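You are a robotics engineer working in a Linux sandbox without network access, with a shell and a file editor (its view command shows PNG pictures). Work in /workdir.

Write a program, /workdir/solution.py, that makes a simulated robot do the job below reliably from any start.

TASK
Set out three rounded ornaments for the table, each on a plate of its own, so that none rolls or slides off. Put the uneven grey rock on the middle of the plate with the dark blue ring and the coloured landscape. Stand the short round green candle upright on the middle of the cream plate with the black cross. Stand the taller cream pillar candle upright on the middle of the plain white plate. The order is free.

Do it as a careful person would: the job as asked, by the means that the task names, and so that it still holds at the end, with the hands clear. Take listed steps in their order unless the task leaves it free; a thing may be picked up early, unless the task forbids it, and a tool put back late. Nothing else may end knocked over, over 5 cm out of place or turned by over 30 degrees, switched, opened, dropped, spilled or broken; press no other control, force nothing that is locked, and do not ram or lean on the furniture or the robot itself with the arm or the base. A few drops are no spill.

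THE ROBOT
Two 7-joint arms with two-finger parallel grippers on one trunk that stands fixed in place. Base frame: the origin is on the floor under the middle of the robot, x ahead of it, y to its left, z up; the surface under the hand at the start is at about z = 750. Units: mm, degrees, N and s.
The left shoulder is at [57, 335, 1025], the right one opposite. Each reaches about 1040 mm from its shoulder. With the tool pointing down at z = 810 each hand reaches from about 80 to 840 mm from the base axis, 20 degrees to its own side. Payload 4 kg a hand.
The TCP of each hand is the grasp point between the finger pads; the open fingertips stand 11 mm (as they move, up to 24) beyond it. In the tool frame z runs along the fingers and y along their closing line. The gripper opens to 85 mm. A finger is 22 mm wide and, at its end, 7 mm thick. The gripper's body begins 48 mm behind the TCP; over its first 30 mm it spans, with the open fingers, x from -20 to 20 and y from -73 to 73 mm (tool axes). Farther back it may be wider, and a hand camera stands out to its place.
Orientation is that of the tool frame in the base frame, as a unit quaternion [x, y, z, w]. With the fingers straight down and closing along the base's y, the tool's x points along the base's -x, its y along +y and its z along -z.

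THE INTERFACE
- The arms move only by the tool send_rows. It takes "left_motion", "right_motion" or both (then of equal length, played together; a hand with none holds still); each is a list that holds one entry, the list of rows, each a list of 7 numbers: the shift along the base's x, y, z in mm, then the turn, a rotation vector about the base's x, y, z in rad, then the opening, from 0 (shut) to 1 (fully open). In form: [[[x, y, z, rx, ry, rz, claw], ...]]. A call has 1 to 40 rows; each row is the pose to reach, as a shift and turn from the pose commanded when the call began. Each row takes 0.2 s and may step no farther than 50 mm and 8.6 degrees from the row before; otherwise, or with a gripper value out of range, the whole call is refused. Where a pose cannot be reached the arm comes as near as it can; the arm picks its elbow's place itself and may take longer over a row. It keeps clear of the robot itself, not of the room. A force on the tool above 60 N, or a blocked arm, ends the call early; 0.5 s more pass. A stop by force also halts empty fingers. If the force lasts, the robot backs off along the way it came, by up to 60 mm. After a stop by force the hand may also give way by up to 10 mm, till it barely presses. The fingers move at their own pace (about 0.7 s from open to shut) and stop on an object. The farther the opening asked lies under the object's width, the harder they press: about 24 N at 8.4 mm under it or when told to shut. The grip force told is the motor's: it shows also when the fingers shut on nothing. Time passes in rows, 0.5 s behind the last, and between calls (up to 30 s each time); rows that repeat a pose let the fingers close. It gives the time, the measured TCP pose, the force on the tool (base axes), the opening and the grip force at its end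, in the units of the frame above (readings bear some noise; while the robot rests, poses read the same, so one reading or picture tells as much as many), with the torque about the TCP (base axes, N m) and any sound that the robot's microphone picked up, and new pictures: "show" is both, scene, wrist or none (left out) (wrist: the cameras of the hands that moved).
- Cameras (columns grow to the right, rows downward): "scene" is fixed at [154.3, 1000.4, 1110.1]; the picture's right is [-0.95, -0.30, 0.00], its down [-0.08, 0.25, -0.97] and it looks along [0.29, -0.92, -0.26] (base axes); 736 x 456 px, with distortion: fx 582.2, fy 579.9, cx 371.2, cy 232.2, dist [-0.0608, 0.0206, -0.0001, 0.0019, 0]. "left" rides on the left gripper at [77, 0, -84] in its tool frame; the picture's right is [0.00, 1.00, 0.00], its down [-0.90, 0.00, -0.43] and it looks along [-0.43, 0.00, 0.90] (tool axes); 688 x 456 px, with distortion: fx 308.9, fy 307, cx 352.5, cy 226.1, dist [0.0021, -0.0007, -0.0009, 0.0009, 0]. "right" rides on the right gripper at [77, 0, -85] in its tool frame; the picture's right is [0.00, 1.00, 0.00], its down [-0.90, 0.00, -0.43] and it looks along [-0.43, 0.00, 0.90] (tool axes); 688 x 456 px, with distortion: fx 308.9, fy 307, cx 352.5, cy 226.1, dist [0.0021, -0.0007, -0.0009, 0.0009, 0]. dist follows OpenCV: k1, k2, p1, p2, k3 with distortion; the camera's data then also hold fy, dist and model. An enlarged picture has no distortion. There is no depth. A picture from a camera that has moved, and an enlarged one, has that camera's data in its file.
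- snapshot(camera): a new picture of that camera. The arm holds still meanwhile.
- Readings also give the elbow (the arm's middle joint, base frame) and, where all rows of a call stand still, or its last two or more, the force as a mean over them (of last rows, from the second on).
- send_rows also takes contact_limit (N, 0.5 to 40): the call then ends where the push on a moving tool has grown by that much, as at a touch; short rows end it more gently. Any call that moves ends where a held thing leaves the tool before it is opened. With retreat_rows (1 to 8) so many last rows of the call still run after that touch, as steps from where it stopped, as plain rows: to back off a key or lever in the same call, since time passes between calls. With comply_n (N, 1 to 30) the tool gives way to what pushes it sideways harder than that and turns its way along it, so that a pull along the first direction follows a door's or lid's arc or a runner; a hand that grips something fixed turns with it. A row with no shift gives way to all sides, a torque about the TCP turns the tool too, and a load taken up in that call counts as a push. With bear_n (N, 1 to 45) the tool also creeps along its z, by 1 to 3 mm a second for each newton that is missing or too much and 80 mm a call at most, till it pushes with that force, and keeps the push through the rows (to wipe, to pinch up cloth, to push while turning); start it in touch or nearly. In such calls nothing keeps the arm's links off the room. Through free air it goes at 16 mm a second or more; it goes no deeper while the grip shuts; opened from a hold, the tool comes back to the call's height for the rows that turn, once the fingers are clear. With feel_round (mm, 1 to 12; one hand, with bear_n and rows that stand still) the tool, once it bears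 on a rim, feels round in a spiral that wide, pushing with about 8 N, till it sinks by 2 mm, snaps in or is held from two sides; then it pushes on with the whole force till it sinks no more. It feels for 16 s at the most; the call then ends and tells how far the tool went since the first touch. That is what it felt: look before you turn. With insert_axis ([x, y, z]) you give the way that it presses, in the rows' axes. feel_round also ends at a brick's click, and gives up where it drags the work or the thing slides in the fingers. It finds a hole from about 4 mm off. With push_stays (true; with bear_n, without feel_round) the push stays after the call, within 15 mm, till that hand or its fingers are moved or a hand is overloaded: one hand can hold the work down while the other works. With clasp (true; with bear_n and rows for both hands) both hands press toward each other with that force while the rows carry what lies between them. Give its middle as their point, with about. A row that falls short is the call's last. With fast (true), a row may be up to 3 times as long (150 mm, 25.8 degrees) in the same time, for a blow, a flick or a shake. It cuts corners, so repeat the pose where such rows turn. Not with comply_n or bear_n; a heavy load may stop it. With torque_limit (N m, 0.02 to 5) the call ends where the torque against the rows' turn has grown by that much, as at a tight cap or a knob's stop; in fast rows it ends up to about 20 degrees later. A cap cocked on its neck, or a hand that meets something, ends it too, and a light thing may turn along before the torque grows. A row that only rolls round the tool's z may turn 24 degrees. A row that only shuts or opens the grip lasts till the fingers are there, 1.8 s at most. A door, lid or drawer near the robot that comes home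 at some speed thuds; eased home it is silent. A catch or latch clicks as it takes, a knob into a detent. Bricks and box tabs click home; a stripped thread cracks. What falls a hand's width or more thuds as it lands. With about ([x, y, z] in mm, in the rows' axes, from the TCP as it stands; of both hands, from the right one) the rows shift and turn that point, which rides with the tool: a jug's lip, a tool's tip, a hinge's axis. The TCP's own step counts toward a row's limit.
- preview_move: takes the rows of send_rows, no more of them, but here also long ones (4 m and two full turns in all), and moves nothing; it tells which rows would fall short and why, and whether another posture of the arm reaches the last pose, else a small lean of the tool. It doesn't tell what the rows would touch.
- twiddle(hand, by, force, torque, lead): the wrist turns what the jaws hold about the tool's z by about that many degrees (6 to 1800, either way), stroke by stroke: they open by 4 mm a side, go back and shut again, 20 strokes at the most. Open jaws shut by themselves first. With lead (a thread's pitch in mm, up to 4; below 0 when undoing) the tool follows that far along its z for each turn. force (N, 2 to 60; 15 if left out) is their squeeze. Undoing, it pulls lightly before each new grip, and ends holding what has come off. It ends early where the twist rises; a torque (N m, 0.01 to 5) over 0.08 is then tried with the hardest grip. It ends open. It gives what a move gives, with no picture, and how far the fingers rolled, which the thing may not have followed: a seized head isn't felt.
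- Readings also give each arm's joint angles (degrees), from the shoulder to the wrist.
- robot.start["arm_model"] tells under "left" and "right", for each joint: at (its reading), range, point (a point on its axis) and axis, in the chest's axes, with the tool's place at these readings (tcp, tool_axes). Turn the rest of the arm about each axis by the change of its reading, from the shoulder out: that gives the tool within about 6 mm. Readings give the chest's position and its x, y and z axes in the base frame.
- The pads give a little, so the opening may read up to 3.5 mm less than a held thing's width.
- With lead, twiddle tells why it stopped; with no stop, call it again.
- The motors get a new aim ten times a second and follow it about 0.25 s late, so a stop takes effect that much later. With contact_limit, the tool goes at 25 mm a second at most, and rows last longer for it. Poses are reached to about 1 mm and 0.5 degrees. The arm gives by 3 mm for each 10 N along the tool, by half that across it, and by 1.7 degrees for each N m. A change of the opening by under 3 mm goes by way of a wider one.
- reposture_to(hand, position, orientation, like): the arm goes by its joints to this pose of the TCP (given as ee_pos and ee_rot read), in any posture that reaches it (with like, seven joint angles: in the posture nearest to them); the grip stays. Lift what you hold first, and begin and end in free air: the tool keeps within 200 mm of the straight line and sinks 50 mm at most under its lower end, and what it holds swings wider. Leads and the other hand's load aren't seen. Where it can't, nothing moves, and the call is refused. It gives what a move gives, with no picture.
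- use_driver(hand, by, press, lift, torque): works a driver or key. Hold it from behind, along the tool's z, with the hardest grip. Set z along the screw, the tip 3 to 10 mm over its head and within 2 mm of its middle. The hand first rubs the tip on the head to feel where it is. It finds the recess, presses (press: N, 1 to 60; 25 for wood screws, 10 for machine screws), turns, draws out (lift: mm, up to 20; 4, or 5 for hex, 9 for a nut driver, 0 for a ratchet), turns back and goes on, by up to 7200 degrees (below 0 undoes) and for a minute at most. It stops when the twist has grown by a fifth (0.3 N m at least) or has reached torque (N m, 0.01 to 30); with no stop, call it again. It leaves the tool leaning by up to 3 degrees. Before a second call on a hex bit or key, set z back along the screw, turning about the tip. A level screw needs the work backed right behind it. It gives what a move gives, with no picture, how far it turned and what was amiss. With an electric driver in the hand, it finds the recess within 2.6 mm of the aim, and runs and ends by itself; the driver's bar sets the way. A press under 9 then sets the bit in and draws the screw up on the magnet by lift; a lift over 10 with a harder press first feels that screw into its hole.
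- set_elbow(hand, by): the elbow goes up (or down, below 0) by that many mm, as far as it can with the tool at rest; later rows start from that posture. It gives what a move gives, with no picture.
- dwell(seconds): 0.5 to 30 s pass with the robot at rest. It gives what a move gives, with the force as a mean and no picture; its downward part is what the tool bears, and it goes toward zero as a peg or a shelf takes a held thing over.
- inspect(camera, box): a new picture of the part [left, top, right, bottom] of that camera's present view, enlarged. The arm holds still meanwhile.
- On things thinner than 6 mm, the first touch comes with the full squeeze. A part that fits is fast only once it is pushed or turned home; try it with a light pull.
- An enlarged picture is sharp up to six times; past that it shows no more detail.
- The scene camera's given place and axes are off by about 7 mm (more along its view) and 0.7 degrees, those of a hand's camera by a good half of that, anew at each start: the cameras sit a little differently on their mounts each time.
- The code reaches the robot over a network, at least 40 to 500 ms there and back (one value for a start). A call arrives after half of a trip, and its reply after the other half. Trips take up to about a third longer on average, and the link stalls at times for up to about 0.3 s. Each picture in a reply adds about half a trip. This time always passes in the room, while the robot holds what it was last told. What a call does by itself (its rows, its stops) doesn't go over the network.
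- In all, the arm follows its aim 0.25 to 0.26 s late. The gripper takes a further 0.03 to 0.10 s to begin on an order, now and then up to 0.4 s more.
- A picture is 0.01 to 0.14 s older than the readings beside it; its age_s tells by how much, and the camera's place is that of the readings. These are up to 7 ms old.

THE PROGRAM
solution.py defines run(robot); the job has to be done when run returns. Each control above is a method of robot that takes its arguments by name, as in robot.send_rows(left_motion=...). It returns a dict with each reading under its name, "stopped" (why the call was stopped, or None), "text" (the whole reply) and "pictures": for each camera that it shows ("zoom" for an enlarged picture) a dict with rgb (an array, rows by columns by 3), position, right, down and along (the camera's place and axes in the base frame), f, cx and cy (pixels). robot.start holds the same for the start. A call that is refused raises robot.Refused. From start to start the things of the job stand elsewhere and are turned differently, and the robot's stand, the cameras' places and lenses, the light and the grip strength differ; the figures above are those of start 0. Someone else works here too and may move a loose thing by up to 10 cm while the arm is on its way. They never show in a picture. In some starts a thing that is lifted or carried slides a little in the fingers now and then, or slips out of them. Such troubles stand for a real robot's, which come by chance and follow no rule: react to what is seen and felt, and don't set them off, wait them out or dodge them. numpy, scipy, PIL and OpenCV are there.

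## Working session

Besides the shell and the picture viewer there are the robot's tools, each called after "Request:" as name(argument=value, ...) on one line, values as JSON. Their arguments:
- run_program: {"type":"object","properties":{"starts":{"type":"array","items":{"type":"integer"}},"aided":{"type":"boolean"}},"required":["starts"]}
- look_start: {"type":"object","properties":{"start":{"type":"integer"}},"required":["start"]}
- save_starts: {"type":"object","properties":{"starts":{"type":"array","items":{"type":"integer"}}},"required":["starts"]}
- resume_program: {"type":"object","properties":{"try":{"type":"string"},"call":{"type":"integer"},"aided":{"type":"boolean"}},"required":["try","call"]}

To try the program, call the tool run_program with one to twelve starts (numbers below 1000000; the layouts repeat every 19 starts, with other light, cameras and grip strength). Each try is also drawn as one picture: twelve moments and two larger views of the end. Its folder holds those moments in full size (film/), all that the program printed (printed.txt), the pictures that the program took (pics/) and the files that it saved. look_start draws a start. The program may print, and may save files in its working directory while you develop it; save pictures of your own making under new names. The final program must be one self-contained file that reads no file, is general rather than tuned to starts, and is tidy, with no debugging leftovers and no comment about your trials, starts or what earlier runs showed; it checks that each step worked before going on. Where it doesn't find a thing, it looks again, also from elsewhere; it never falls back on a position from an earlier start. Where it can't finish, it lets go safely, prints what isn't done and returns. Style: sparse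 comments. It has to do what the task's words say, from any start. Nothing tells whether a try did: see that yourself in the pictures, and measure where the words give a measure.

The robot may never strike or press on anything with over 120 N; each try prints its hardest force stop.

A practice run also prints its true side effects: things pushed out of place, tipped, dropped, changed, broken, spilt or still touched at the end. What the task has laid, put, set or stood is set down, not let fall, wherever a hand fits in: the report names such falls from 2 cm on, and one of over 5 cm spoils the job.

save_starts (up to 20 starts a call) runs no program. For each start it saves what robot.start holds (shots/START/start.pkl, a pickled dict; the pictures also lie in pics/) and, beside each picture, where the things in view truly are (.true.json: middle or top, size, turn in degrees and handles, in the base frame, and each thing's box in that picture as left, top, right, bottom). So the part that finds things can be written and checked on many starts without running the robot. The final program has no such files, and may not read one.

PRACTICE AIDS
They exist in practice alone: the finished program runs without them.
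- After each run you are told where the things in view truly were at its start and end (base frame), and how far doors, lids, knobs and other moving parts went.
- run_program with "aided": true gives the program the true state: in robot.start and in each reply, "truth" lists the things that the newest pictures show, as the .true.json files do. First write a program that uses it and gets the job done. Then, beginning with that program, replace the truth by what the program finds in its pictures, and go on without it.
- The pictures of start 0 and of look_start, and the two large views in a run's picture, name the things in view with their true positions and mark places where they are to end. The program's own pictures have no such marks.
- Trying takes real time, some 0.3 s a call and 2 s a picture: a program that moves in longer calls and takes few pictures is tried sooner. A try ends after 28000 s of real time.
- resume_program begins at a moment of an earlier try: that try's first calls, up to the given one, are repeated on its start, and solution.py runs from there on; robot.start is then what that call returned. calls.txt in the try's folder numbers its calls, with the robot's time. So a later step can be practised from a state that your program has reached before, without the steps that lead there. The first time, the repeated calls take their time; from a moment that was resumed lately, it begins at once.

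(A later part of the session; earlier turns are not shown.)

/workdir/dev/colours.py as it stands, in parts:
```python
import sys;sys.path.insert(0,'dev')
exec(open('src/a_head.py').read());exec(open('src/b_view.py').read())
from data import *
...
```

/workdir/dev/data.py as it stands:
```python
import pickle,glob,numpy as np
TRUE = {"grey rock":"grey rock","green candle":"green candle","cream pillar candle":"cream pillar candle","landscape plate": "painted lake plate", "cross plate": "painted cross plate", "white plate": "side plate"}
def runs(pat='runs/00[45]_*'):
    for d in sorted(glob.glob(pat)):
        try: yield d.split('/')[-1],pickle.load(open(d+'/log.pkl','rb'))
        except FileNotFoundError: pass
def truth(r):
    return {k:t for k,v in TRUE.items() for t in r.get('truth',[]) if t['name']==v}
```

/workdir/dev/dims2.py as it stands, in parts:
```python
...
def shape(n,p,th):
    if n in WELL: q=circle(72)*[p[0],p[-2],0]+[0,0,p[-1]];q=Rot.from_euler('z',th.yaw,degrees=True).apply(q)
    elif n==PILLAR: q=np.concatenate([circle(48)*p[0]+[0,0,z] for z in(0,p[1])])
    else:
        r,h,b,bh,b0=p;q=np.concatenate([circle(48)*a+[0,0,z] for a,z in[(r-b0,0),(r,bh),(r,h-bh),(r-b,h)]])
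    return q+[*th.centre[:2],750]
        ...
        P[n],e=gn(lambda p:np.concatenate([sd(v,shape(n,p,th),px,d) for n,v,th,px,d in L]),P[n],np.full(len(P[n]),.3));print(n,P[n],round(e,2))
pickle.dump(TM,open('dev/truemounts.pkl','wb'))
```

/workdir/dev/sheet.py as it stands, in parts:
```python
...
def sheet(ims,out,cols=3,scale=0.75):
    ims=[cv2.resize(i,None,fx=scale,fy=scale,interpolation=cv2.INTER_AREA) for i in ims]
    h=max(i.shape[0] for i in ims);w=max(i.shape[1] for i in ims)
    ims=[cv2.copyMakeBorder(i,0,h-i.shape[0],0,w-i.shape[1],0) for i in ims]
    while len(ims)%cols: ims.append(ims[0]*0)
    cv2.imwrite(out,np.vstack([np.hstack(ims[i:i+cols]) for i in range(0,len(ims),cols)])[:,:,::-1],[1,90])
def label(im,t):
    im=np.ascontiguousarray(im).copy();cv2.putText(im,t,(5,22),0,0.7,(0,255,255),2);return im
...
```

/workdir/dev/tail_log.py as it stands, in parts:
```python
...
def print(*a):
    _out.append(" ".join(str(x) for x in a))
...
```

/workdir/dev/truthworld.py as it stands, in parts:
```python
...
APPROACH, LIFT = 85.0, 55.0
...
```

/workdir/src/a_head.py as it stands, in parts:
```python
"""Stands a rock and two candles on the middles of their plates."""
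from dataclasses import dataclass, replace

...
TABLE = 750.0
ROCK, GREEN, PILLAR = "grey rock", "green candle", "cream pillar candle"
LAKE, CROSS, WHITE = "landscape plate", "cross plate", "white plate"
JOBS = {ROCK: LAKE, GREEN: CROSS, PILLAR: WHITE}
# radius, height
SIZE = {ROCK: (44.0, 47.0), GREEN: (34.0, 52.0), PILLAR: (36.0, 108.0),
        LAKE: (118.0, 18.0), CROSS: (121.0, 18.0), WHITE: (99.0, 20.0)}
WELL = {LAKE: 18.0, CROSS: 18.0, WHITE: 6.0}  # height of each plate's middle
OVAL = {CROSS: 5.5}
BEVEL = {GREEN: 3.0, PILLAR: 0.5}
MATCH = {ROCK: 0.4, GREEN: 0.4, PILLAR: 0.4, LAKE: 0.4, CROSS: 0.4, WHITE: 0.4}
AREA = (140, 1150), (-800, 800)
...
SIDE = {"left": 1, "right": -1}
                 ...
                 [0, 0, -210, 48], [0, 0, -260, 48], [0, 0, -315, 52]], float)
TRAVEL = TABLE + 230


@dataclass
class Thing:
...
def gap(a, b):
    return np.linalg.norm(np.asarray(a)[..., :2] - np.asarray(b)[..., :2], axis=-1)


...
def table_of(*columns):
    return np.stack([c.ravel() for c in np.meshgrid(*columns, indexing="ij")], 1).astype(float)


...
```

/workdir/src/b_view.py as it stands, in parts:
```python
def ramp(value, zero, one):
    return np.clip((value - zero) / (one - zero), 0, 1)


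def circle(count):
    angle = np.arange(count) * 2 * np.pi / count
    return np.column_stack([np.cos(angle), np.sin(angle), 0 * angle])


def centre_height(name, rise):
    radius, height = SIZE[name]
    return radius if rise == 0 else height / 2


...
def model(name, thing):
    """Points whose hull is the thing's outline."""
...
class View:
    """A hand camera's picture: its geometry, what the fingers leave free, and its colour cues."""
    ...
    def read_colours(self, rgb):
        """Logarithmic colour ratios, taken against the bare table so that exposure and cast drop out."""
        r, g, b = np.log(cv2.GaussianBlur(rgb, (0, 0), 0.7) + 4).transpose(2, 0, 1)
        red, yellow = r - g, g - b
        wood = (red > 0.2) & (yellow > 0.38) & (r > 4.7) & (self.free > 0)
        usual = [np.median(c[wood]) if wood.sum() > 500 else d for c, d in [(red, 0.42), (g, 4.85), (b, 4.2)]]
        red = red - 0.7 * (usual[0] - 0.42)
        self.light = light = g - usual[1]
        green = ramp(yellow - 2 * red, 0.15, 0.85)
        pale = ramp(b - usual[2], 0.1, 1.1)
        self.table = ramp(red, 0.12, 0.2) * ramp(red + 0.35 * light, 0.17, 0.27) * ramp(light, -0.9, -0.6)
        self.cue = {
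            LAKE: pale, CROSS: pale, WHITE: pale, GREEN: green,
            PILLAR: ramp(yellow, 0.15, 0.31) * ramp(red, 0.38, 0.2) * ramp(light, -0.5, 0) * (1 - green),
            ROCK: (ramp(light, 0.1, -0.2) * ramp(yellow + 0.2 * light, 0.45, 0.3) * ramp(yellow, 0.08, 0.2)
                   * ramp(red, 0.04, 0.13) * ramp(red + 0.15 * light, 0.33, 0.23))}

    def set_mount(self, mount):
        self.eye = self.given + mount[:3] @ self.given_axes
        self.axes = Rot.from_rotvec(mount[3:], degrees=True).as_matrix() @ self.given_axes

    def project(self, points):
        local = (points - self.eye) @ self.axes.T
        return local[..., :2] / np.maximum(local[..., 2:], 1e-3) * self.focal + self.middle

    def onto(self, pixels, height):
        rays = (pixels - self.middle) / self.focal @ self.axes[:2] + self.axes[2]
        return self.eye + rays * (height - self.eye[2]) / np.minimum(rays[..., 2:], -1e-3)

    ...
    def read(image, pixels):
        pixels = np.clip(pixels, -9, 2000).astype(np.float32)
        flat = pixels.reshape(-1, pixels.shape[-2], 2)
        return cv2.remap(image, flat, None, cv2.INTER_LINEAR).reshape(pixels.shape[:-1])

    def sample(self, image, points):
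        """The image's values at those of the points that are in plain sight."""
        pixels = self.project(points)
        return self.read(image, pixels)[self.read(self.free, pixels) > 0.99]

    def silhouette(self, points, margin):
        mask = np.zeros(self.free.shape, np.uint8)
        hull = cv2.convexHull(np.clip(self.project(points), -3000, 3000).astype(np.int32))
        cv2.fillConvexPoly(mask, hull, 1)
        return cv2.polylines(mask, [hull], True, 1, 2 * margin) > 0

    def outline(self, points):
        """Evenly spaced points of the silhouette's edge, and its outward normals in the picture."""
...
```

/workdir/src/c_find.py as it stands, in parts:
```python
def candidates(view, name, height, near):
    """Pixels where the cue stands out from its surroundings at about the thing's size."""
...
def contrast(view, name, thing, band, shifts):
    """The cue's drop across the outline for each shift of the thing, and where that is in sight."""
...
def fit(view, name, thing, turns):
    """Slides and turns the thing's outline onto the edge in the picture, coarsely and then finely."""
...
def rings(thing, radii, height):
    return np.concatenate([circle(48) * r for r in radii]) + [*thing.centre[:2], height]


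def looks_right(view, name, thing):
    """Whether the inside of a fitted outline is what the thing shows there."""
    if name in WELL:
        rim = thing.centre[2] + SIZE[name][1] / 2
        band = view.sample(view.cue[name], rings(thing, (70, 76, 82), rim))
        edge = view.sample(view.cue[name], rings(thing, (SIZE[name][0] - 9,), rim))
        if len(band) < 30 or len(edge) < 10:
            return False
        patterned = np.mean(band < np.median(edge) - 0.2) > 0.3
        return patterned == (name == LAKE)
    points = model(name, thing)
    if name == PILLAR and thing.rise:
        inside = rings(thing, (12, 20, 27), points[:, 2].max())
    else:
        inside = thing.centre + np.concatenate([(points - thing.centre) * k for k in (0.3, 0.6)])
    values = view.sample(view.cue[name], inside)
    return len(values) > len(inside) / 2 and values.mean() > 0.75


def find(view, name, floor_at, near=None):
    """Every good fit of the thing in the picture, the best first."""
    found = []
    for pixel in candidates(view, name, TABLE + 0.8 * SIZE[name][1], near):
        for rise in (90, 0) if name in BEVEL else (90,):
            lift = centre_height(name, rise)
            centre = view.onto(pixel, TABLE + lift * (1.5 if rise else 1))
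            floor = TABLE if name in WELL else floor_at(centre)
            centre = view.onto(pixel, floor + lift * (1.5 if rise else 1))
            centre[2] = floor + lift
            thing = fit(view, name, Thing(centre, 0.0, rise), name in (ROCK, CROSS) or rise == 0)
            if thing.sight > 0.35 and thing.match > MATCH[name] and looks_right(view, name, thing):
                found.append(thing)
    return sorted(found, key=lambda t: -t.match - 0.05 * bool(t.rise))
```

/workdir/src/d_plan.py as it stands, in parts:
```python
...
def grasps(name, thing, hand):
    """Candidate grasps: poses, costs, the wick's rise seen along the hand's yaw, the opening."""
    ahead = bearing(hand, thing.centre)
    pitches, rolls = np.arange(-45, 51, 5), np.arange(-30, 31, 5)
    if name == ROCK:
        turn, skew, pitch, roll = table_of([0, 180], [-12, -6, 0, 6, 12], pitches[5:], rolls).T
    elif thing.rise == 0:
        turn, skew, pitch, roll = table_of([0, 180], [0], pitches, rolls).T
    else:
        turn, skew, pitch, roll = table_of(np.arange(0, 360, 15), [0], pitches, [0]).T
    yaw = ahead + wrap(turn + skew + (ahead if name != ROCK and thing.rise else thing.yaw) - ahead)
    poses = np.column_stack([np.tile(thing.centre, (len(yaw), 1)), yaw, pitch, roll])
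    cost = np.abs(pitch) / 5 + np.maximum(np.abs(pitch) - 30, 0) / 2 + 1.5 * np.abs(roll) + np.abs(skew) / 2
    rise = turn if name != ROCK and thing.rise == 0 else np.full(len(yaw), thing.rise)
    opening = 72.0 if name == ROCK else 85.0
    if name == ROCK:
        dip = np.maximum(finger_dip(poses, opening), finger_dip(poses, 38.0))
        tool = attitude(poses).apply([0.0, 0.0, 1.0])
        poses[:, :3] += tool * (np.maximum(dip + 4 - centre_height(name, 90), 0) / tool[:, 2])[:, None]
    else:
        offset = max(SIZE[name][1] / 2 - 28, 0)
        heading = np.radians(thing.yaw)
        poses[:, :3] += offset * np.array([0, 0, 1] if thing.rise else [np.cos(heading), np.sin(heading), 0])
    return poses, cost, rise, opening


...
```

```bash
cd /workdir && python - <<'E'
import re
p='src/a_head.py';s=open(p).read()
s=s.replace('''SIZE = {ROCK: (44.0, 47.0), GREEN: (34.0, 52.0), PILLAR: (36.0, 108.0),
        LAKE: (118.0, 18.0), CROSS: (121.0, 18.0), WHITE: (99.0, 20.0)}''','''SIZE = {ROCK: (44.0, 47.0), GREEN: (33.0, 46.0), PILLAR: (36.0, 100.0),
        LAKE: (118.4, 18.0), CROSS: (121.4, 18.0), WHITE: (100.0, 21.0)}''')
s=s.replace('OVAL = {CROSS: 5.5}\nBEVEL = {GREEN: 3.0, PILLAR: 0.5}','OVAL = {CROSS: 5.8}\nBEVEL = {GREEN: 2.5, PILLAR: 0.2}')
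s=re.sub(r'MATCH = .*\n','',s)
s=s.replace('TRAVEL = TABLE + 230\n','TRAVEL = TABLE + 230\nAPPROACH, LIFT = 85.0, 55.0\n')
open(p,'w').write(s)
p='src/d_plan.py';s=open(p).read()
s=s.replace('offset = max(SIZE[name][1] / 2 - 28, 0)','offset = max(SIZE[name][1] / 2 - 22, 4 if thing.rise else 0)')
open(p,'w').write(s)
p='src/c_find.py';s=open(p).read()
s=s[:s.index('def looks_right')]+'''def looks_right(view, name, thing):
    """Whether the inside of a fitted outline is what the thing shows there."""
    if name in WELL:
        rim = thing.centre[2] + SIZE[name][1] / 2
        band = view.sample(view.cue[name], rings(thing, (70, 76, 82), rim))
        edge = view.sample(view.cue[name], rings(thing, (SIZE[name][0] - 9,), rim))
        if len(band) < 30 or len(edge) < 10:
            return False
        patterned = np.mean(band < np.median(edge) - 0.2) > 0.3
        return patterned == (name == LAKE)
    points = model(name, thing)
    if name == PILLAR and thing.rise:
        inside = rings(thing, (12, 20, 27), points[:, 2].max())
    else:
        inside = thing.centre + np.concatenate([(points - thing.centre) * k for k in (0.3, 0.6)])
    values, light = view.sample(view.cue[name], inside), view.sample(view.light, inside)
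    if len(values) < len(inside) / 2 or values.mean() < 0.75:
        return False
    return name != ROCK or (light.mean() > -1.3 and light.std() < 0.3)


def find(view, name, floor_at, known=None):
    """Every good fit of the thing in the picture, the best first; near its known place, if given."""
    guesses = [] if known is None else [replace(known, rise=abs(known.rise))]
    for pixel in candidates(view, name, TABLE + 0.8 * SIZE[name][1], known and known.centre):
        for rise in (90, 0) if name in BEVEL else (90,):
            lift = centre_height(name, rise)
            level = lift * (1.5 if rise else 1)
            floor = TABLE if name in WELL else floor_at(view.onto(pixel, TABLE + level))
            guesses.append(Thing(np.append(view.onto(pixel, floor + level)[:2], floor + lift), 0.0, rise))
    fits = [fit(view, name, guess, name in (ROCK, CROSS) or guess.rise == 0) for guess in guesses]
    sight, match = (0.7, 0.7) if known is None else (0.33, 0.55)
    found = [t for t in fits if t.sight > sight and t.match > match + 0.1 * (t.rise == 0) and looks_right(view, name, t)]
    return sorted(found, key=lambda t: -t.match - t.sight / 4 - 0.05 * bool(t.rise))
'''
open(p,'w').write(s)
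E
cat > src/c2_world.py <<'E'


def agreed(sightings):
    """The largest group of sightings (view, thing) that put the thing in the same place."""
    groups = [{view: t for view, t in sightings[::-1] if gap(t.centre, seed.centre) < 28 and t.rise == seed.rise}
              for _, seed in sightings]
    return max(groups, key=lambda group: sum(t.match ** 4 * t.sight for t in group.values()), default={})


class Mounts:
    """Each camera's mount correction, such that its views of things that stood still agree."""

    def __init__(self):
        self.of = {hand: np.zeros(6) for hand in SIDE}
        self.marks = []

    def add(self, track, view, thing):
        ray = view.axes @ (thing.centre - view.eye)
        weight = (thing.match * thing.sight) ** 2 * 700 / (np.linalg.norm(ray) + 300)
        self.marks.append((track, list(SIDE).index(view.hand), view.given, view.given_axes, ray, thing.centre[2], weight))

    def solve(self):
        if not self.marks:
            return
        track, side, given, axes, ray, height, weight = map(np.array, zip(*self.marks))
        shares = (track[:, None] == track) * weight ** 2
        shares /= shares.sum(1, keepdims=True)

        def errors(x):
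            mount = x.reshape(2, 6)[side]
            eye = given + np.einsum("ni,nij->nj", mount[:, :3], axes)
            way = np.einsum("ni,nij->nj", Rot.from_rotvec(-mount[:, 3:], degrees=True).apply(ray), axes)
            hits = eye[:, :2] + way[:, :2] * ((height - eye[:, 2]) / way[:, 2])[:, None]
            misses = (hits - shares @ hits) * weight[:, None]
            return np.append(misses, x / np.tile([3, 3, 5, 0.3, 0.3, 0.3], 2))

        self.of = dict(zip(SIDE, least_squares(errors, np.zeros(12), loss="soft_l1").x.reshape(2, 6)))


class Clutter:
    """The room that other things may take up: whatever no picture has shown to be over bare table."""
    CELL = np.array([10.0, 10.0, 15.0])

    def __init__(self):
        spans = [np.arange(*span, step) for span, step in zip([*AREA, (TABLE, TABLE + 380)], self.CELL)]
        self.cells = table_of(*spans).reshape(*map(len, spans), 3)
        self.empty = np.zeros(self.cells.shape[:3], bool)
        self.taken = np.zeros(self.cells.shape[:2], bool)
        self.inside = np.zeros(self.cells.shape[:2], bool)
        self.room = None

    def carve(self, views, things):
        ground = self.cells[:, :, 0]
        for view in views:
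            pixels = view.project(self.cells)
            free = view.read(view.free, pixels) > 0.99
            self.empty |= free & (view.read(cv2.medianBlur(view.table, 5), pixels) > 0.6)
            self.taken |= free[..., 0]
        for name, thing in things.items():
            self.empty[gap(ground, thing.centre) < SIZE[name][0] + 18] = True
        bare = ndimage.binary_opening(self.empty[..., 0], iterations=4)
        if bare.any():
            hull = cv2.fillConvexPoly(np.zeros(bare.shape, np.uint8), cv2.convexHull(cv2.findNonZero(bare.astype(np.uint8))), 1)
            self.inside = ndimage.binary_erosion(hull, iterations=3)
        self.taken &= self.inside & ~self.empty[..., 0]
        solid = ~self.empty & ndimage.binary_dilation(self.taken, iterations=3)[..., None]
        parts = ndimage.label(solid)[0]
        solid &= np.isin(parts, parts[..., 0][self.taken])
        self.room = ndimage.distance_transform_edt(~solid, self.CELL) - ndimage.distance_transform_edt(solid, self.CELL) - 5

    def distance(self, points):
        index = np.moveaxis((points - self.cells[0, 0, 0]) / self.CELL, -1, 0)
        return ndimage.map_coordinates(self.room, index, order=1, mode="nearest")


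class World:
    def __init__(self):
        self.things = {}
        self.tracks = {}
        self.count = itertools.count()
        self.mounts = Mounts()
        self.clutter = Clutter()

    def plate_under(self, point):
        return next((p for p in WELL if p in self.things and gap(self.things[p].centre, point) < SIZE[p][0]), None)

    def floor_at(self, point):
        return TABLE + WELL.get(self.plate_under(point), 0)

    def expect(self, name, thing):
        """Notes where a thing that was moved should be now."""
        self.things[name] = thing
        self.tracks.pop(name, None)

    def note(self, name, view, thing):
        if name not in self.tracks or gap(thing.centre, self.things[name].centre) > 10:
            self.tracks[name] = next(self.count)
        if name != ROCK and thing.rise:
            self.mounts.add(self.tracks[name], view, thing)

    def search(self, views, names):
        """Looks for things anywhere in several pictures."""
        for name in sorted(names, key=lambda n: n not in WELL):
            group = agreed([(view, thing) for view in views for thing in find(view, name, self.floor_at)])
            if not group:
                self.things.pop(name, None)
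                continue
            self.tracks[name] = next(self.count)
            if name != ROCK:
                for view, thing in group.items():
                    self.mounts.add(self.tracks[name], view, thing)
            self.mounts.solve()
            view = min(group, key=lambda v: gap(v.eye, group[v].centre) + 1000 * (1 - group[v].sight))
            self.adopt(name, view, group[view])
        self.clutter.carve(views, self.things)

    def adopt(self, name, view, thing):
        pixel = view.project(thing.centre)
        view.set_mount(self.mounts.of[view.hand])
        self.things[name] = replace(thing, centre=view.onto(pixel, thing.centre[2]))

    def observe(self, view, name):
        """Looks for a thing around its known place; tells whether it was seen."""
        found = find(view, name, self.floor_at, self.things[name])
        if found:
            self.note(name, view, found[0])
            self.mounts.solve()
            self.adopt(name, view, found[0])
        return bool(found)

    def distance(self, points, ignore):
        """How far the points are from everything on the table but the ignored things."""
        room = self.clutter.distance(points)
        for name, thing in self.things.items():
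            if name not in ignore:
                radius, half = SIZE[name][0], centre_height(name, thing.rise)
                radius = radius if thing.rise else np.hypot(radius, SIZE[name][1] / 2)
                aside, above = gap(points, thing.centre) - radius, points[..., 2] - thing.centre[2] - half
                room = np.minimum(room, np.hypot(np.maximum(aside, 0), np.maximum(above, 0))
                                  + np.minimum(np.maximum(aside, above), 0))
        return room

    def free_spots(self, name, goal):
        inside = ndimage.binary_erosion(self.clutter.inside, iterations=6)
        spots = self.clutter.cells[::4, ::4, 0][inside[::4, ::4]]
        spots = spots[self.distance(spots + [0, 0, 10], [name]) > 75]
        return spots[np.argsort(gap(spots, goal) + gap(spots, self.things[name].centre) + gap(spots, [600, 0]))][:12:2]
E
sed -i 's/^from dataclasses import/import itertools\nfrom dataclasses import/' src/a_head.py
cat > dev/replay.py <<'E'
import sys,time;sys.path.insert(0,'dev')
for f in ['a_head','b_view','c_find','c2_world']: exec(open(f'src/{f}.py').read())
from data import *
from multiprocessing import Pool
cv2.setNumThreads(1)
np.set_printoptions(precision=1,suppress=True,linewidth=200)
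def opening(log,i): return {ROCK:72,LAKE:40,CROSS:68,WHITE:72}.get(log[i][0],85)
def mk(log,i,M):
    tag,h,r=log[i];T=truth(r)
    v=View(h,r['pictures'][h],opening(log,i),M[h])
    if tag in WELL:
        o=[k for k in JOBS if JOBS[k]==tag][0]
        if o in T:
            p=model(o,Thing(np.array(T[o]['centre']),T[o]['yaw']))
            v.free[v.silhouette(np.vstack([p,p-[0,0,20]]),15)]=0
    return v,T
def one(a):
    n,log=a;out=[];w=World();t0=time.time()
    V=[mk(log,i,w.mounts.of) for i in range(6)];T={}
    for v,t in V: T.update(t)
    w.search([v for v,t in V],list(SIZE));ts=time.time()-t0
    for name in SIZE: out.append((n,0,'survey',name,name in w.things and np.append((w.things[name].centre-T[name]['centre'])[:2],[w.things[name].match,w.things[name].sight,w.things[name].rise])))
    H=np.where(w.clutter.room<0,w.clutter.cells[...,2]-TABLE+8,0).max(2)
    im=cv2.applyColorMap(np.clip(H*1.2,0,255).astype(np.uint8),cv2.COLORMAP_JET);im[H==0]=40;im[~w.clutter.inside]=0
    im=cv2.resize(im,None,fx=3,fy=3,interpolation=cv2.INTER_NEAREST)
    for tag,h,r in log[:6]:
        for t in r['truth']:
            if 'size' in t: cv2.circle(im,(int((t['centre'][1]-AREA[1][0])*.3+1),int((t['centre'][0]-AREA[0][0])*.3+1)),int(max(t['size'][:2])*.15),(255,255,255))
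    im=im[::-1,::-1,::-1]
    for i in range(6,len(log)):
        v,T=mk(log,i,w.mounts.of);tag=log[i][0]
        if tag=='all':
            name=min([k for k in JOBS if k in T],key=lambda k:np.linalg.norm(v.project(np.array(T[k]['centre']))-v.middle));kind='top'
            if gap(T[name]['centre'],w.things[name].centre)>120 or (name in w.things and T[name]['foot_top_z'][0]>753):
                w.expect(name,Thing(np.array([*T[name]['centre'][:2],T[name]['foot_top_z'][0]+SIZE[name][1]/2])+[3,-3,0],T[name]['yaw']));kind='placed'
        else: name=tag;kind='hover' if log[i-1][0]!=tag or (i+1<len(log) and log[i+1][0]==tag) else 'low'
        if name not in T: continue
        ok=w.observe(v,name);th=w.things[name];e=th.centre-T[name]['centre'];right=v.axes[0]*[1,1,0]
        out.append((n,i,kind,name,ok and np.array([e@right,e@np.cross([0,0,1],right),th.match,th.sight,th.rise])))
        if kind=='low' and name in JOBS: w.tracks.pop(name,None)
    return out,im,ts
if __name__=='__main__':
    with Pool(2) as p: R=p.map(one,list(runs(*sys.argv[1:])))
    from sheet import sheet
    sheet([r[1] for r in R[:12]],'view/s.jpg',4,1.0);print('survey s',np.mean([r[2] for r in R]))
    res=sum([r[0] for r in R],[])
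    for name in SIZE:
        for kind in('survey','top','hover','low','placed'):
            L=[r for r in res if r[2]==kind and r[3]==name]
            if not L: continue
            E=np.array([r[4] for r in L if r[4] is not False])
            print(f'{name[:9]:9} {kind:6} {len(E)}/{len(L)}',*(['mean',E[:,:2].mean(0),'sd',E[:,:2].std(0),'max',abs(E[:,:2]).max(0),'match%',(100*np.percentile(E[:,2],[0,50])).round(),'sight%',(100*E[:,3].min()).round(),'lying',(E[:,4]==0).sum()] if len(E) else []),[(r[0][4:],r[1]) for r in L if r[4] is False or np.hypot(*r[4][:2])>7][:4])
E
time python dev/replay.py
```

```text
multiprocessing.pool.RemoteTraceback: 
"""
Traceback (most recent call last):
  File "/workdir/dev/replay.py", line 38, in one
    ok=w.observe(v,name);th=w.things[name];e=th.centre-T[name]['centre'];right=v.axes[0]*[1,1,0]
  File "<string>", line 124, in observe
KeyError: 'white plate'
"""

The above exception was the direct cause of the following exception:

Traceback (most recent call last):
  File "/workdir/dev/replay.py", line 43, in <module>
    with Pool(2) as p: R=p.map(one,list(runs(*sys.argv[1:])))
                         ~~~~~^^^^^^^^^^^^^^^^^^^^^^^^^^^^^^^
KeyError: 'white plate'

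real	0m19.076s
user	0m33.932s
sys	0m1.204s
```

View /workdir/view/s.jpg

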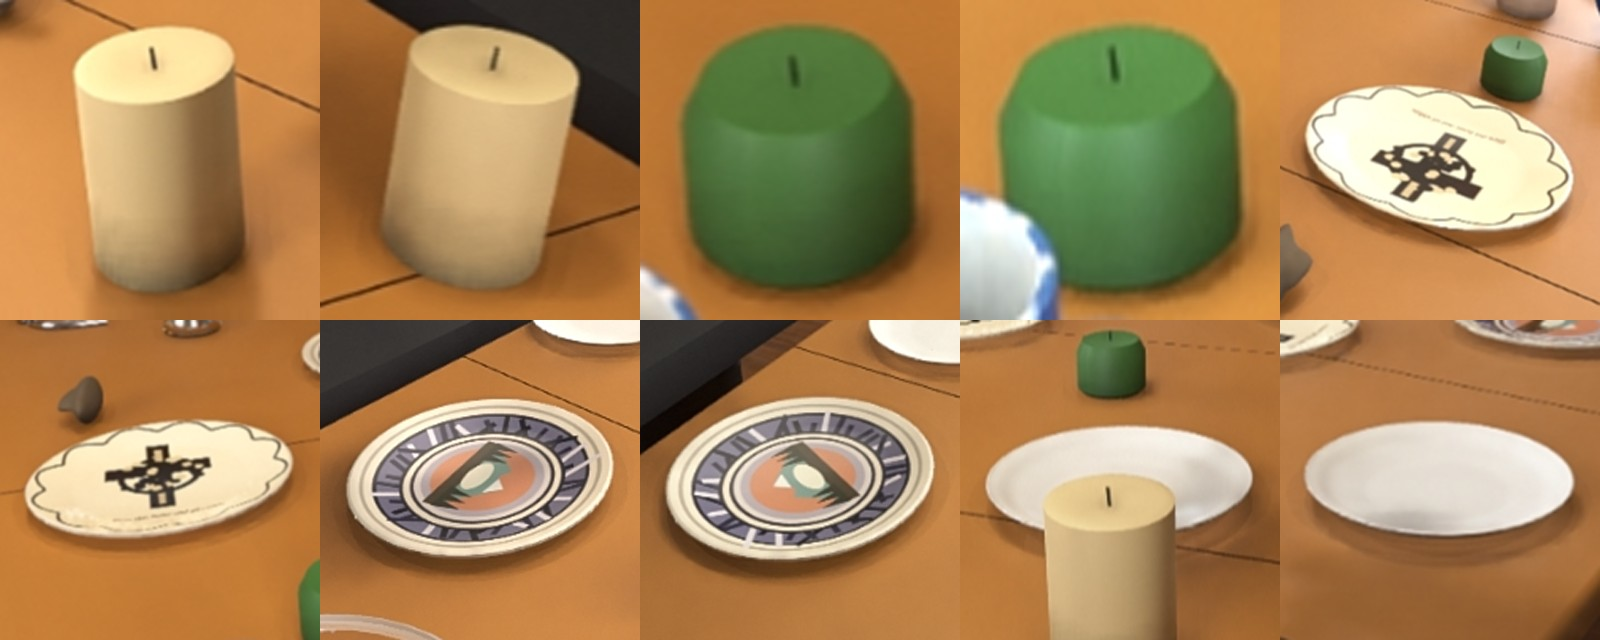

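```bash
cd /workdir && python - <<'E'
p='dev/replay.py';s=open(p).read()
s=s.replace("    H=np.where","    for name in SIZE:\n        if name not in w.things: w.things[name]=Thing(np.array([*T[name]['centre'][:2],750+SIZE[name][1]/2]))\n    H=np.where")
open(p,'w').write(s)
E
time python dev/replay.py
```

```text
survey s 2.5704271623066495
grey rock survey 14/14 mean [0.4 1.6] sd [2.1 1.2] max [4.2 3.7] match% [81. 83.] sight% 100.0 lying 0 []
grey rock top    14/14 mean [-0.6  0.6] sd [0.9 1.5] max [2.3 2.9] match% [80. 83.] sight% 100.0 lying 0 []
grey rock hover  14/14 mean [0.1 0.7] sd [2.3 1.1] max [4.1 3.2] match% [79. 85.] sight% 100.0 lying 0 []
grey rock low    13/14 mean [-0.4 -2. ] sd [4.1 5.3] max [12.4 11.6] match% [77. 89.] sight% 53.0 lying 0 [('start0', 8), ('start6', 8), ('start2', 8), ('start5', 8)]
grey rock placed 14/14 mean [-0.4 -0.9] sd [2.8 5.6] max [ 4.7 14.2] match% [70. 76.] sight% 100.0 lying 0 [('start6', 11), ('start1', 11), ('start18', 11), ('start2', 11)]
green can survey 14/14 mean [0.4 1.5] sd [1.3 1.4] max [3.4 3.6] match% [100. 100.] sight% 100.0 lying 0 []
green can top    16/16 mean [-0.9  0.1] sd [0.9 1. ] max [2.4 2.9] match% [100. 100.] sight% 100.0 lying 0 []
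green can hover  19/19 mean [-0.2  1.3] sd [1.  1.6] max [2.9 6.9] match% [ 70. 100.] sight% 67.0 lying 1 [('start2', 13)]
green can low    9/17 mean [-0.3  1.1] sd [0.8 0.8] max [1.4 2.1] match% [100. 100.] sight% 33.0 lying 0 [('start6', 14), ('start6', 19), ('start1', 14), ('start12', 14)]
green can placed 15/15 mean [-1.   0.6] sd [0.6 0.8] max [2.2 1.9] match% [100. 100.] sight% 100.0 lying 0 []
cream pil survey 12/14 mean [0.4 1.2] sd [1.1 1.5] max [2.4 5.4] match% [71. 91.] sight% 71.0 lying 0 [('start0', 0), ('start1', 0)]
cream pil top    14/14 mean [-0.6  0.4] sd [0.6 0.9] max [1.8 2.2] match% [100. 100.] sight% 100.0 lying 0 []
cream pil hover  16/16 mean [-0.   0.2] sd [1.9 1.1] max [7. 2.] match% [ 67. 100.] sight% 88.0 lying 0 [('start13', 19)]
cream pil low    4/14 mean [-0.7 -0.8] sd [0.6 1.6] max [1.6 2. ] match% [100. 100.] sight% 40.0 lying 0 [('start0', 26), ('start10', 20), ('start6', 25), ('start12', 20)]
cream pil placed 14/14 mean [-0.3 -0.2] sd [0.5 0.9] max [1.3 1.9] match% [100. 100.] sight% 100.0 lying 0 []
landscape survey 14/14 mean [0.4 0.9] sd [1.  0.6] max [2.1 1.9] match% [ 78. 100.] sight% 78.0 lying 0 []
landscape hover  14/14 mean [-0.2 -0.5] sd [0.9 1.9] max [2.1 5.9] match% [ 89. 100.] sight% 43.0 lying 0 []
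landscape low    12/14 mean [-0.1  0.1] sd [1.  1.6] max [2.4 3.8] match% [ 88. 100.] sight% 33.0 lying 0 [('start16', 10), ('start1', 10)]
cross pla survey 13/14 mean [1.1 1.1] sd [1.  1.4] max [2.8 5.1] match% [ 84. 100.] sight% 72.0 lying 0 [('start7', 0)]
cross pla hover  15/15 mean [-0.4  0.1] sd [0.9 1.4] max [2.1 2.8] match% [100. 100.] sight% 43.0 lying 0 []
cross pla low    13/15 mean [-0.4  0.5] sd [0.9 1.5] max [1.8 3.1] match% [100. 100.] sight% 39.0 lying 0 [('start16', 16), ('start13', 16)]
white pla survey 9/14 mean [0.7 1.2] sd [1.5 1.3] max [3.2 3.5] match% [ 96. 100.] sight% 82.0 lying 0 [('start16', 0), ('start1', 0), ('start13', 0), ('start18', 0)]
white pla hover  14/14 mean [-1.  -0.3] sd [0.7 1.2] max [2.  2.7] match% [ 90. 100.] sight% 57.0 lying 0 []
white pla low    14/14 mean [-0.8 -0.3] sd [0.8 1.3] max [2. 3.] match% [ 89. 100.] sight% 47.0 lying 0 []
real	0m31.752s
user	0m54.332s
sys	0m1.268s
```

View /workdir/view/s.jpg

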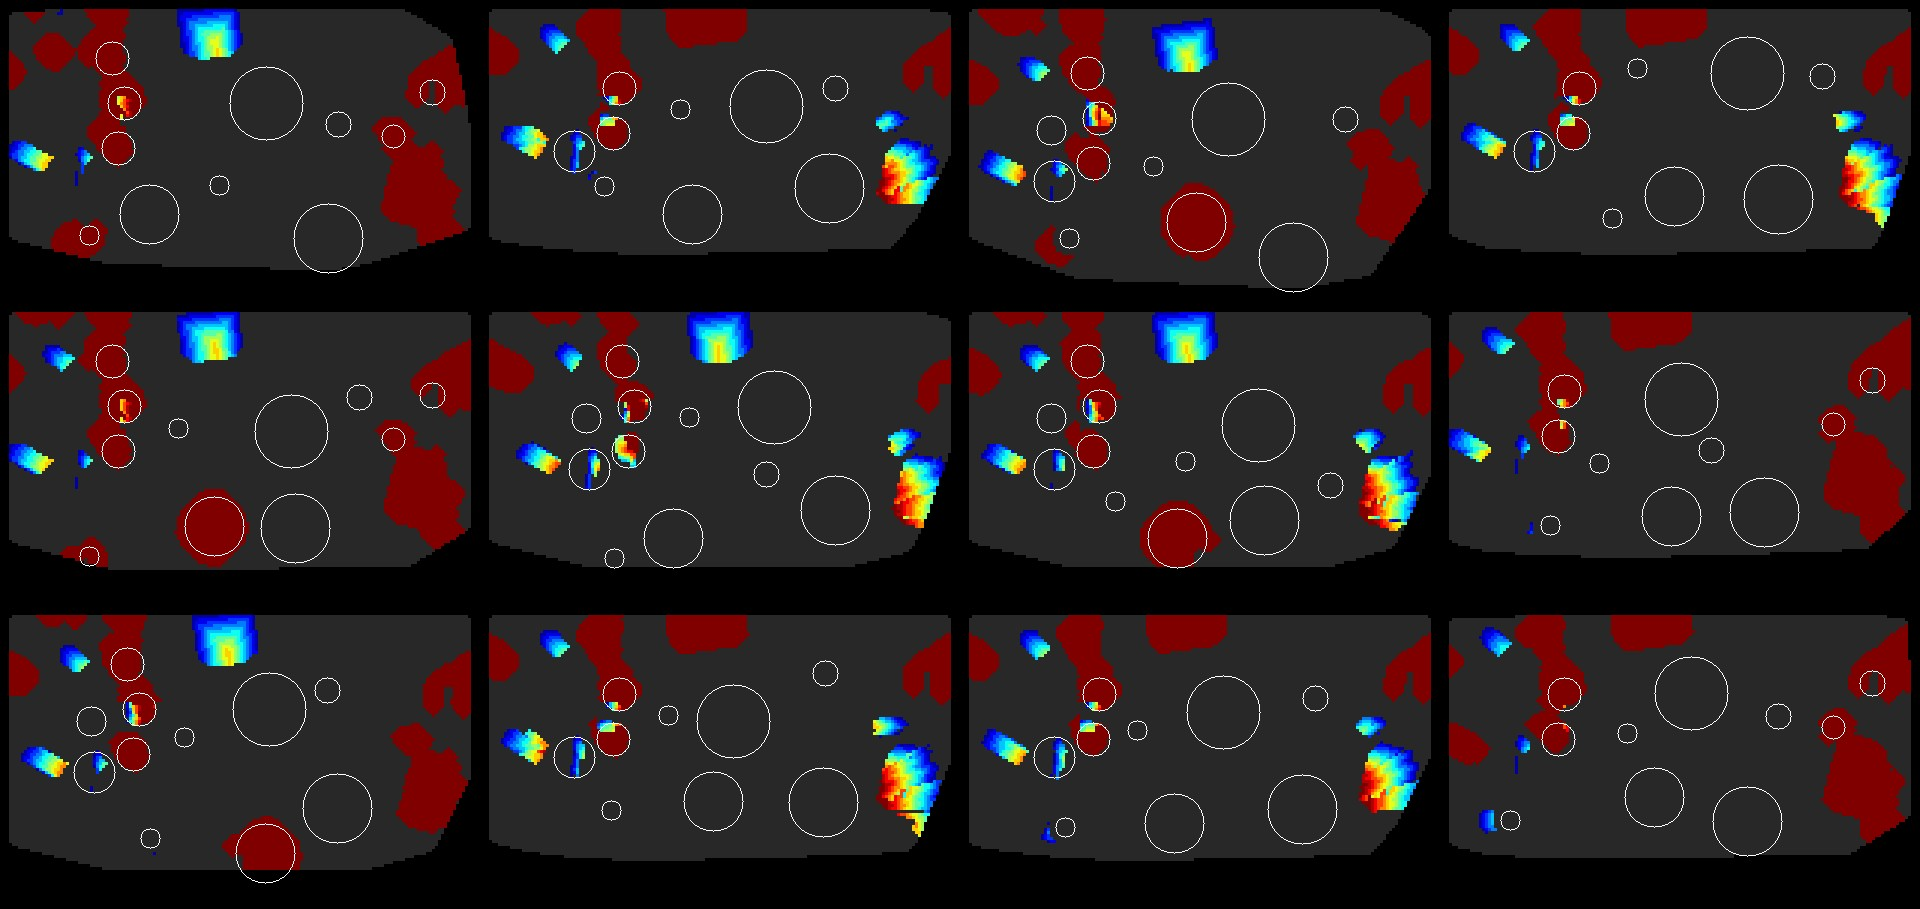

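```bash
cd /workdir && cat > dev/rockon.py <<'E'
import sys;sys.path.insert(0,'dev')
from replay import *;from sheet import *
TM=pickle.load(open('dev/truemounts.pkl','rb'))
ims=[];E=[]
for run,log in runs():
    for i in range(6,len(log)):
        if log[i][0]=='all' and log[i-1][0]==LAKE:
            h=log[i][1];v,T=mk(log,i,{h:TM[run,h]});t=T[ROCK]
            f=find(v,ROCK,lambda c:768,Thing(np.array(t['centre'])+[3,-3,0],t['yaw']))[0]
            im=log[i][2]['pictures'][h]['rgb'].copy();cue=np.repeat((v.cue[ROCK]*255).astype(np.uint8)[...,None],3,2)
            c=v.project(np.array(t['centre']));cr=[cv2.resize(cv2.getRectSubPix(I,(110,110),(float(c[0]),float(c[1]))),(220,220),interpolation=cv2.INTER_CUBIC) for I in(im,cue)]
            for p in (v.project(v.outline(model(ROCK,f))[0])-c)*2+110: cv2.circle(cr[1],tuple(p.round().astype(int)),0,(255,0,255),-1)
            o=np.hstack(cr);E.append(gap(f.centre,t['centre']));cv2.putText(o,f"{run[9:]} e{E[-1]:.0f} true off {gap(t['centre'],T[LAKE]['centre']):.0f}",(222,14),0,.5,(0,255,255));ims.append(o)
sheet(ims[:12],'view/s.jpg',4,1.0);print(np.round(E))
E
python dev/rockon.py
```

```text
[ 3.  2.  2. 16.  6.  2.  2.  7.  9.  8.  9.  2.  2.  1.]
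```

View /workdir/view/s.jpg

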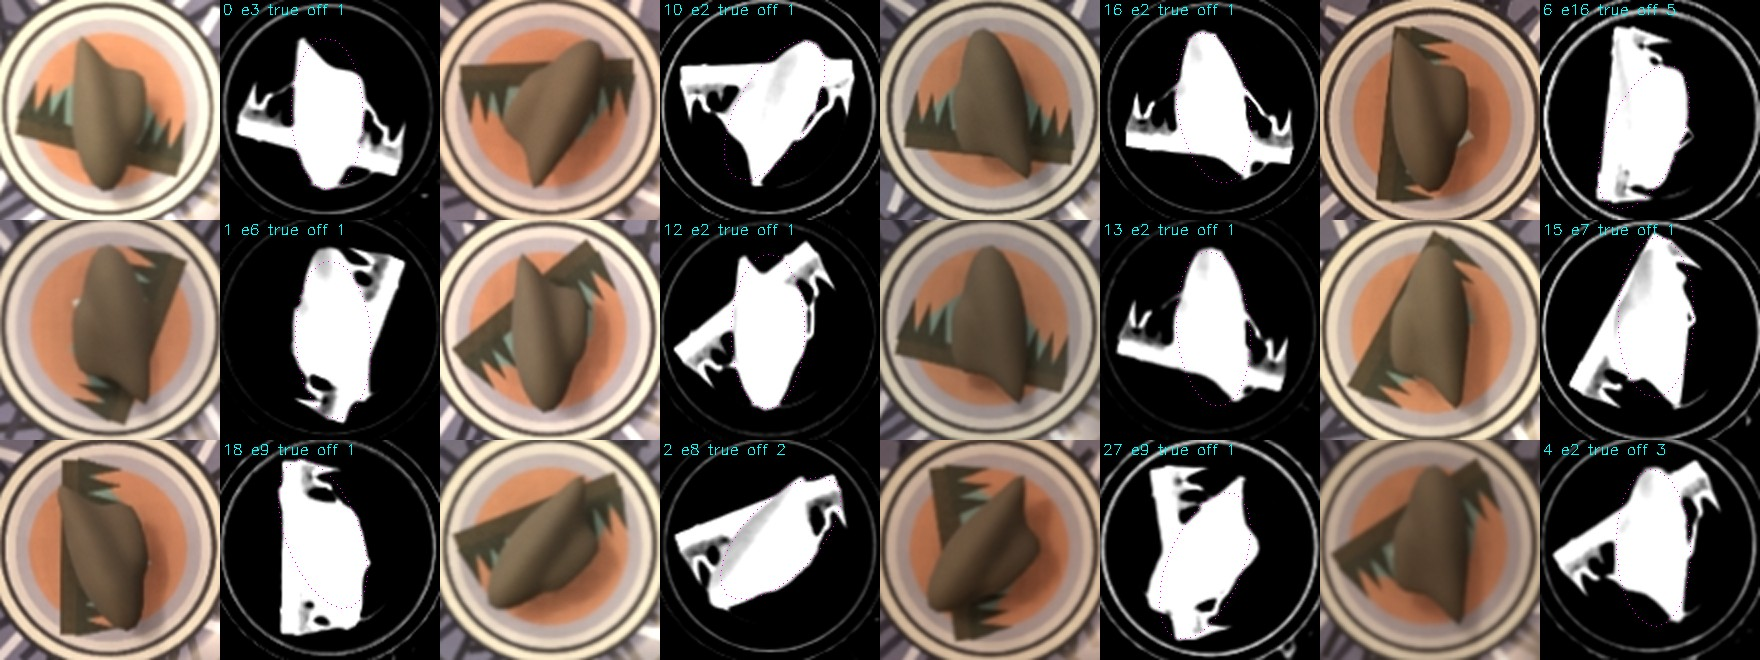

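```bash
cd /workdir && cat > dev/rockon2.py <<'E'
import sys;sys.path.insert(0,'dev')
from replay import *;from sheet import *
TM=pickle.load(open('dev/truemounts.pkl','rb'))
ims=[];E=[]
for run,log in runs():
    for i in range(6,len(log)):
        if log[i][0]=='all' and log[i-1][0]==LAKE:
            h=log[i][1];v,T=mk(log,i,{h:TM[run,h]});t=T[ROCK]
            im=log[i][2]['pictures'][h]['rgb'].copy()
            r,g,b=np.log(cv2.GaussianBlur(im.astype(np.float32),(0,0),.7)+4).transpose(2,0,1)
            c=v.project(np.array(t['centre']));x,y=c.round().astype(int)
            C=[r-g,(g-b)-(r-g),v.light];ref=[np.median(k[y-6:y+6,x-6:x+6]) for k in C]
            print(run,np.round(np.array(ref)*100))
            L=[np.repeat(np.clip(128+(k-m)*s,0,255).astype(np.uint8)[...,None],3,2) for k,m,s in zip(C,ref,(900,700,200))]
            ims.append(np.hstack([cv2.resize(cv2.getRectSubPix(I,(110,110),(float(c[0]),float(c[1]))),(140,140),interpolation=cv2.INTER_CUBIC) for I in[im]+L]))
sheet(ims[:12],'view/s.jpg',3,1.0)
E
python dev/rockon2.py
```

```text
004_start0 [ 18.  10. -56.]
004_start10 [ 22.   5. -21.]
004_start16 [ 16.  12. -36.]
004_start6 [ 25.   6. -55.]
005_start1 [ 19.   7. -38.]
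005_start12 [ 20.   5. -68.]
005_start13 [ 17.   9. -35.]
005_start15 [ 18.  11. -29.]
005_start18 [ 21.   5. -52.]
005_start2 [ 18.  10. -72.]
005_start27 [ 26.   6. -79.]
005_start4 [ 23.   8. -38.]
005_start5 [ 23.   7. -62.]
005_start7 [ 24.   7. -34.]
```

View /workdir/view/s.jpg

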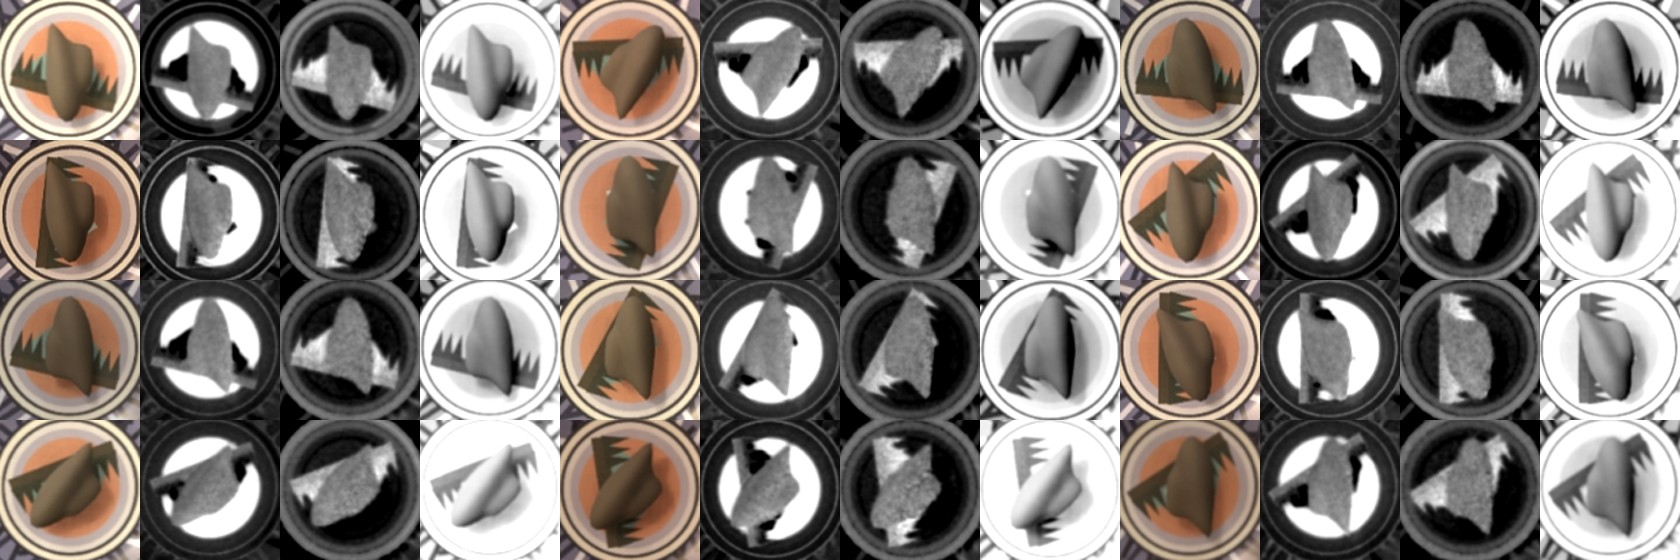

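```bash
cd /workdir && python - <<'E'
p='src/b_view.py';s=open(p).read()
s=s.replace('''* ramp(red, 0.04, 0.13) * ramp(red + 0.15 * light, 0.33, 0.23))}''','''* ramp(red, 0.04, 0.13) * ramp(red + 0.15 * light, 0.33, 0.23) * ramp(yellow - red, OL+0.1, OL))}''')
open(p,'w').write(s)
p='src/c2_world.py';s=open(p).read()
a=s.index('class Clutter');b=s.index('class World')
s=s[:a]+'''class Clutter:
    """The room that other things may take up: whatever no picture has shown to be over bare table."""
    CELL = np.array([10.0, 10.0, 15.0])

    def __init__(self):
        spans = [np.arange(*span, step) for span, step in zip([*AREA, (TABLE, TABLE + 380)], self.CELL)]
        self.cells = table_of(*spans).reshape(*map(len, spans), 3)
        self.seen = np.zeros(self.cells.shape[:3], bool)
        self.empty = self.seen.copy()
        self.table = self.room = None

    def carve(self, views, things):
        for view in views:
            pixels = view.project(self.cells)
            free = view.read(view.free, pixels) > 0.99
            self.seen |= free
            self.empty |= free & (view.read(cv2.medianBlur(view.table, 5), pixels) > 0.6)
        for name, thing in things.items():
            self.empty[gap(self.cells[:, :, 0], thing.centre) < SIZE[name][0] + 18] = True
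        bare = ndimage.binary_opening(self.empty[..., 0], iterations=4).astype(np.uint8)
        if bare.any():
            cv2.fillConvexPoly(bare, cv2.convexHull(cv2.findNonZero(bare)), 1)
        self.table = ndimage.binary_erosion(bare, iterations=3)
        solid = self.seen & ~self.empty
        feet = solid[..., 0] & self.table
        solid &= ndimage.binary_dilation(feet, iterations=3)[..., None]
        solid &= ~np.logical_or.accumulate(np.logical_or.accumulate(solid, 2) & ~solid, 2)
        parts = ndimage.label(solid)[0]
        solid &= np.isin(parts, parts[..., 0][feet])
        outside, inside = (ndimage.distance_transform_edt(m, self.CELL) for m in (~solid, solid))
        self.room = outside - inside - 5

    def distance(self, points):
        index = np.moveaxis((points - self.cells[0, 0, 0]) / self.CELL, -1, 0)
        return ndimage.map_coordinates(self.room, index, order=1, mode="nearest")


'''+s[b:]
s=s.replace('self.clutter.inside','self.clutter.table')
open(p,'w').write(s)
E
sed -i 's/w.clutter.inside/w.clutter.table/' dev/replay.py
cat > dev/rock3.py <<'E'
import sys;sys.path.insert(0,'dev')
import replay;from replay import *
TM=pickle.load(open('dev/truemounts.pkl','rb'))
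L=[(run,log[max(i-1,0):i+1],i) for run,log in runs() for i in range(len(log)) if log[i][0]=='all' and ROCK in truth(log[i][2])]
for OL in (1,.16,.13,.11,.09):
    replay.OL=OL;E={0:[],1:[]}
    for run,log,i in L:
        h=log[-1][1];v,T=mk(log,len(log)-1,{h:TM[run,h]});t=T[ROCK];on=t['centre'][2]>785
        th=Thing(np.array(t['centre'])+[3,-3,0],t['yaw'])
        if contrast(v,ROCK,th,3,np.zeros((1,3)))[1].mean()<.9: continue
        f=find(v,ROCK,lambda c:768 if on else 750,th)
        E[on].append((gap(f[0].centre,t['centre']),f[0].match*100) if f else (99,0))
    print(OL,*[(len(e),np.percentile(np.array(e)[:,0],[50,90,100]),np.min(np.array(e)[:,1]).round()) for e in E.values()])
E
python dev/rock3.py
```

```text
1 (42, array([2.2, 3.6, 8.1]), np.float64(79.0)) (17, array([ 5. ,  9.1, 15.7]), np.float64(70.0))
0.16 (42, array([2.2, 3.6, 8.1]), np.float64(79.0)) (17, array([3. , 7.4, 9. ]), np.float64(70.0))
0.13 (42, array([2.2, 3.8, 8.2]), np.float64(79.0)) (17, array([2.8, 7.3, 9. ]), np.float64(72.0))
0.11 (42, array([2.3, 3.8, 7.6]), np.float64(78.0)) (17, array([2.2, 6.1, 8. ]), np.float64(75.0))
0.09 (42, array([ 2.7, 99. , 99. ]), np.float64(0.0)) (17, array([2.2, 5.8, 6.6]), np.float64(78.0))
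```

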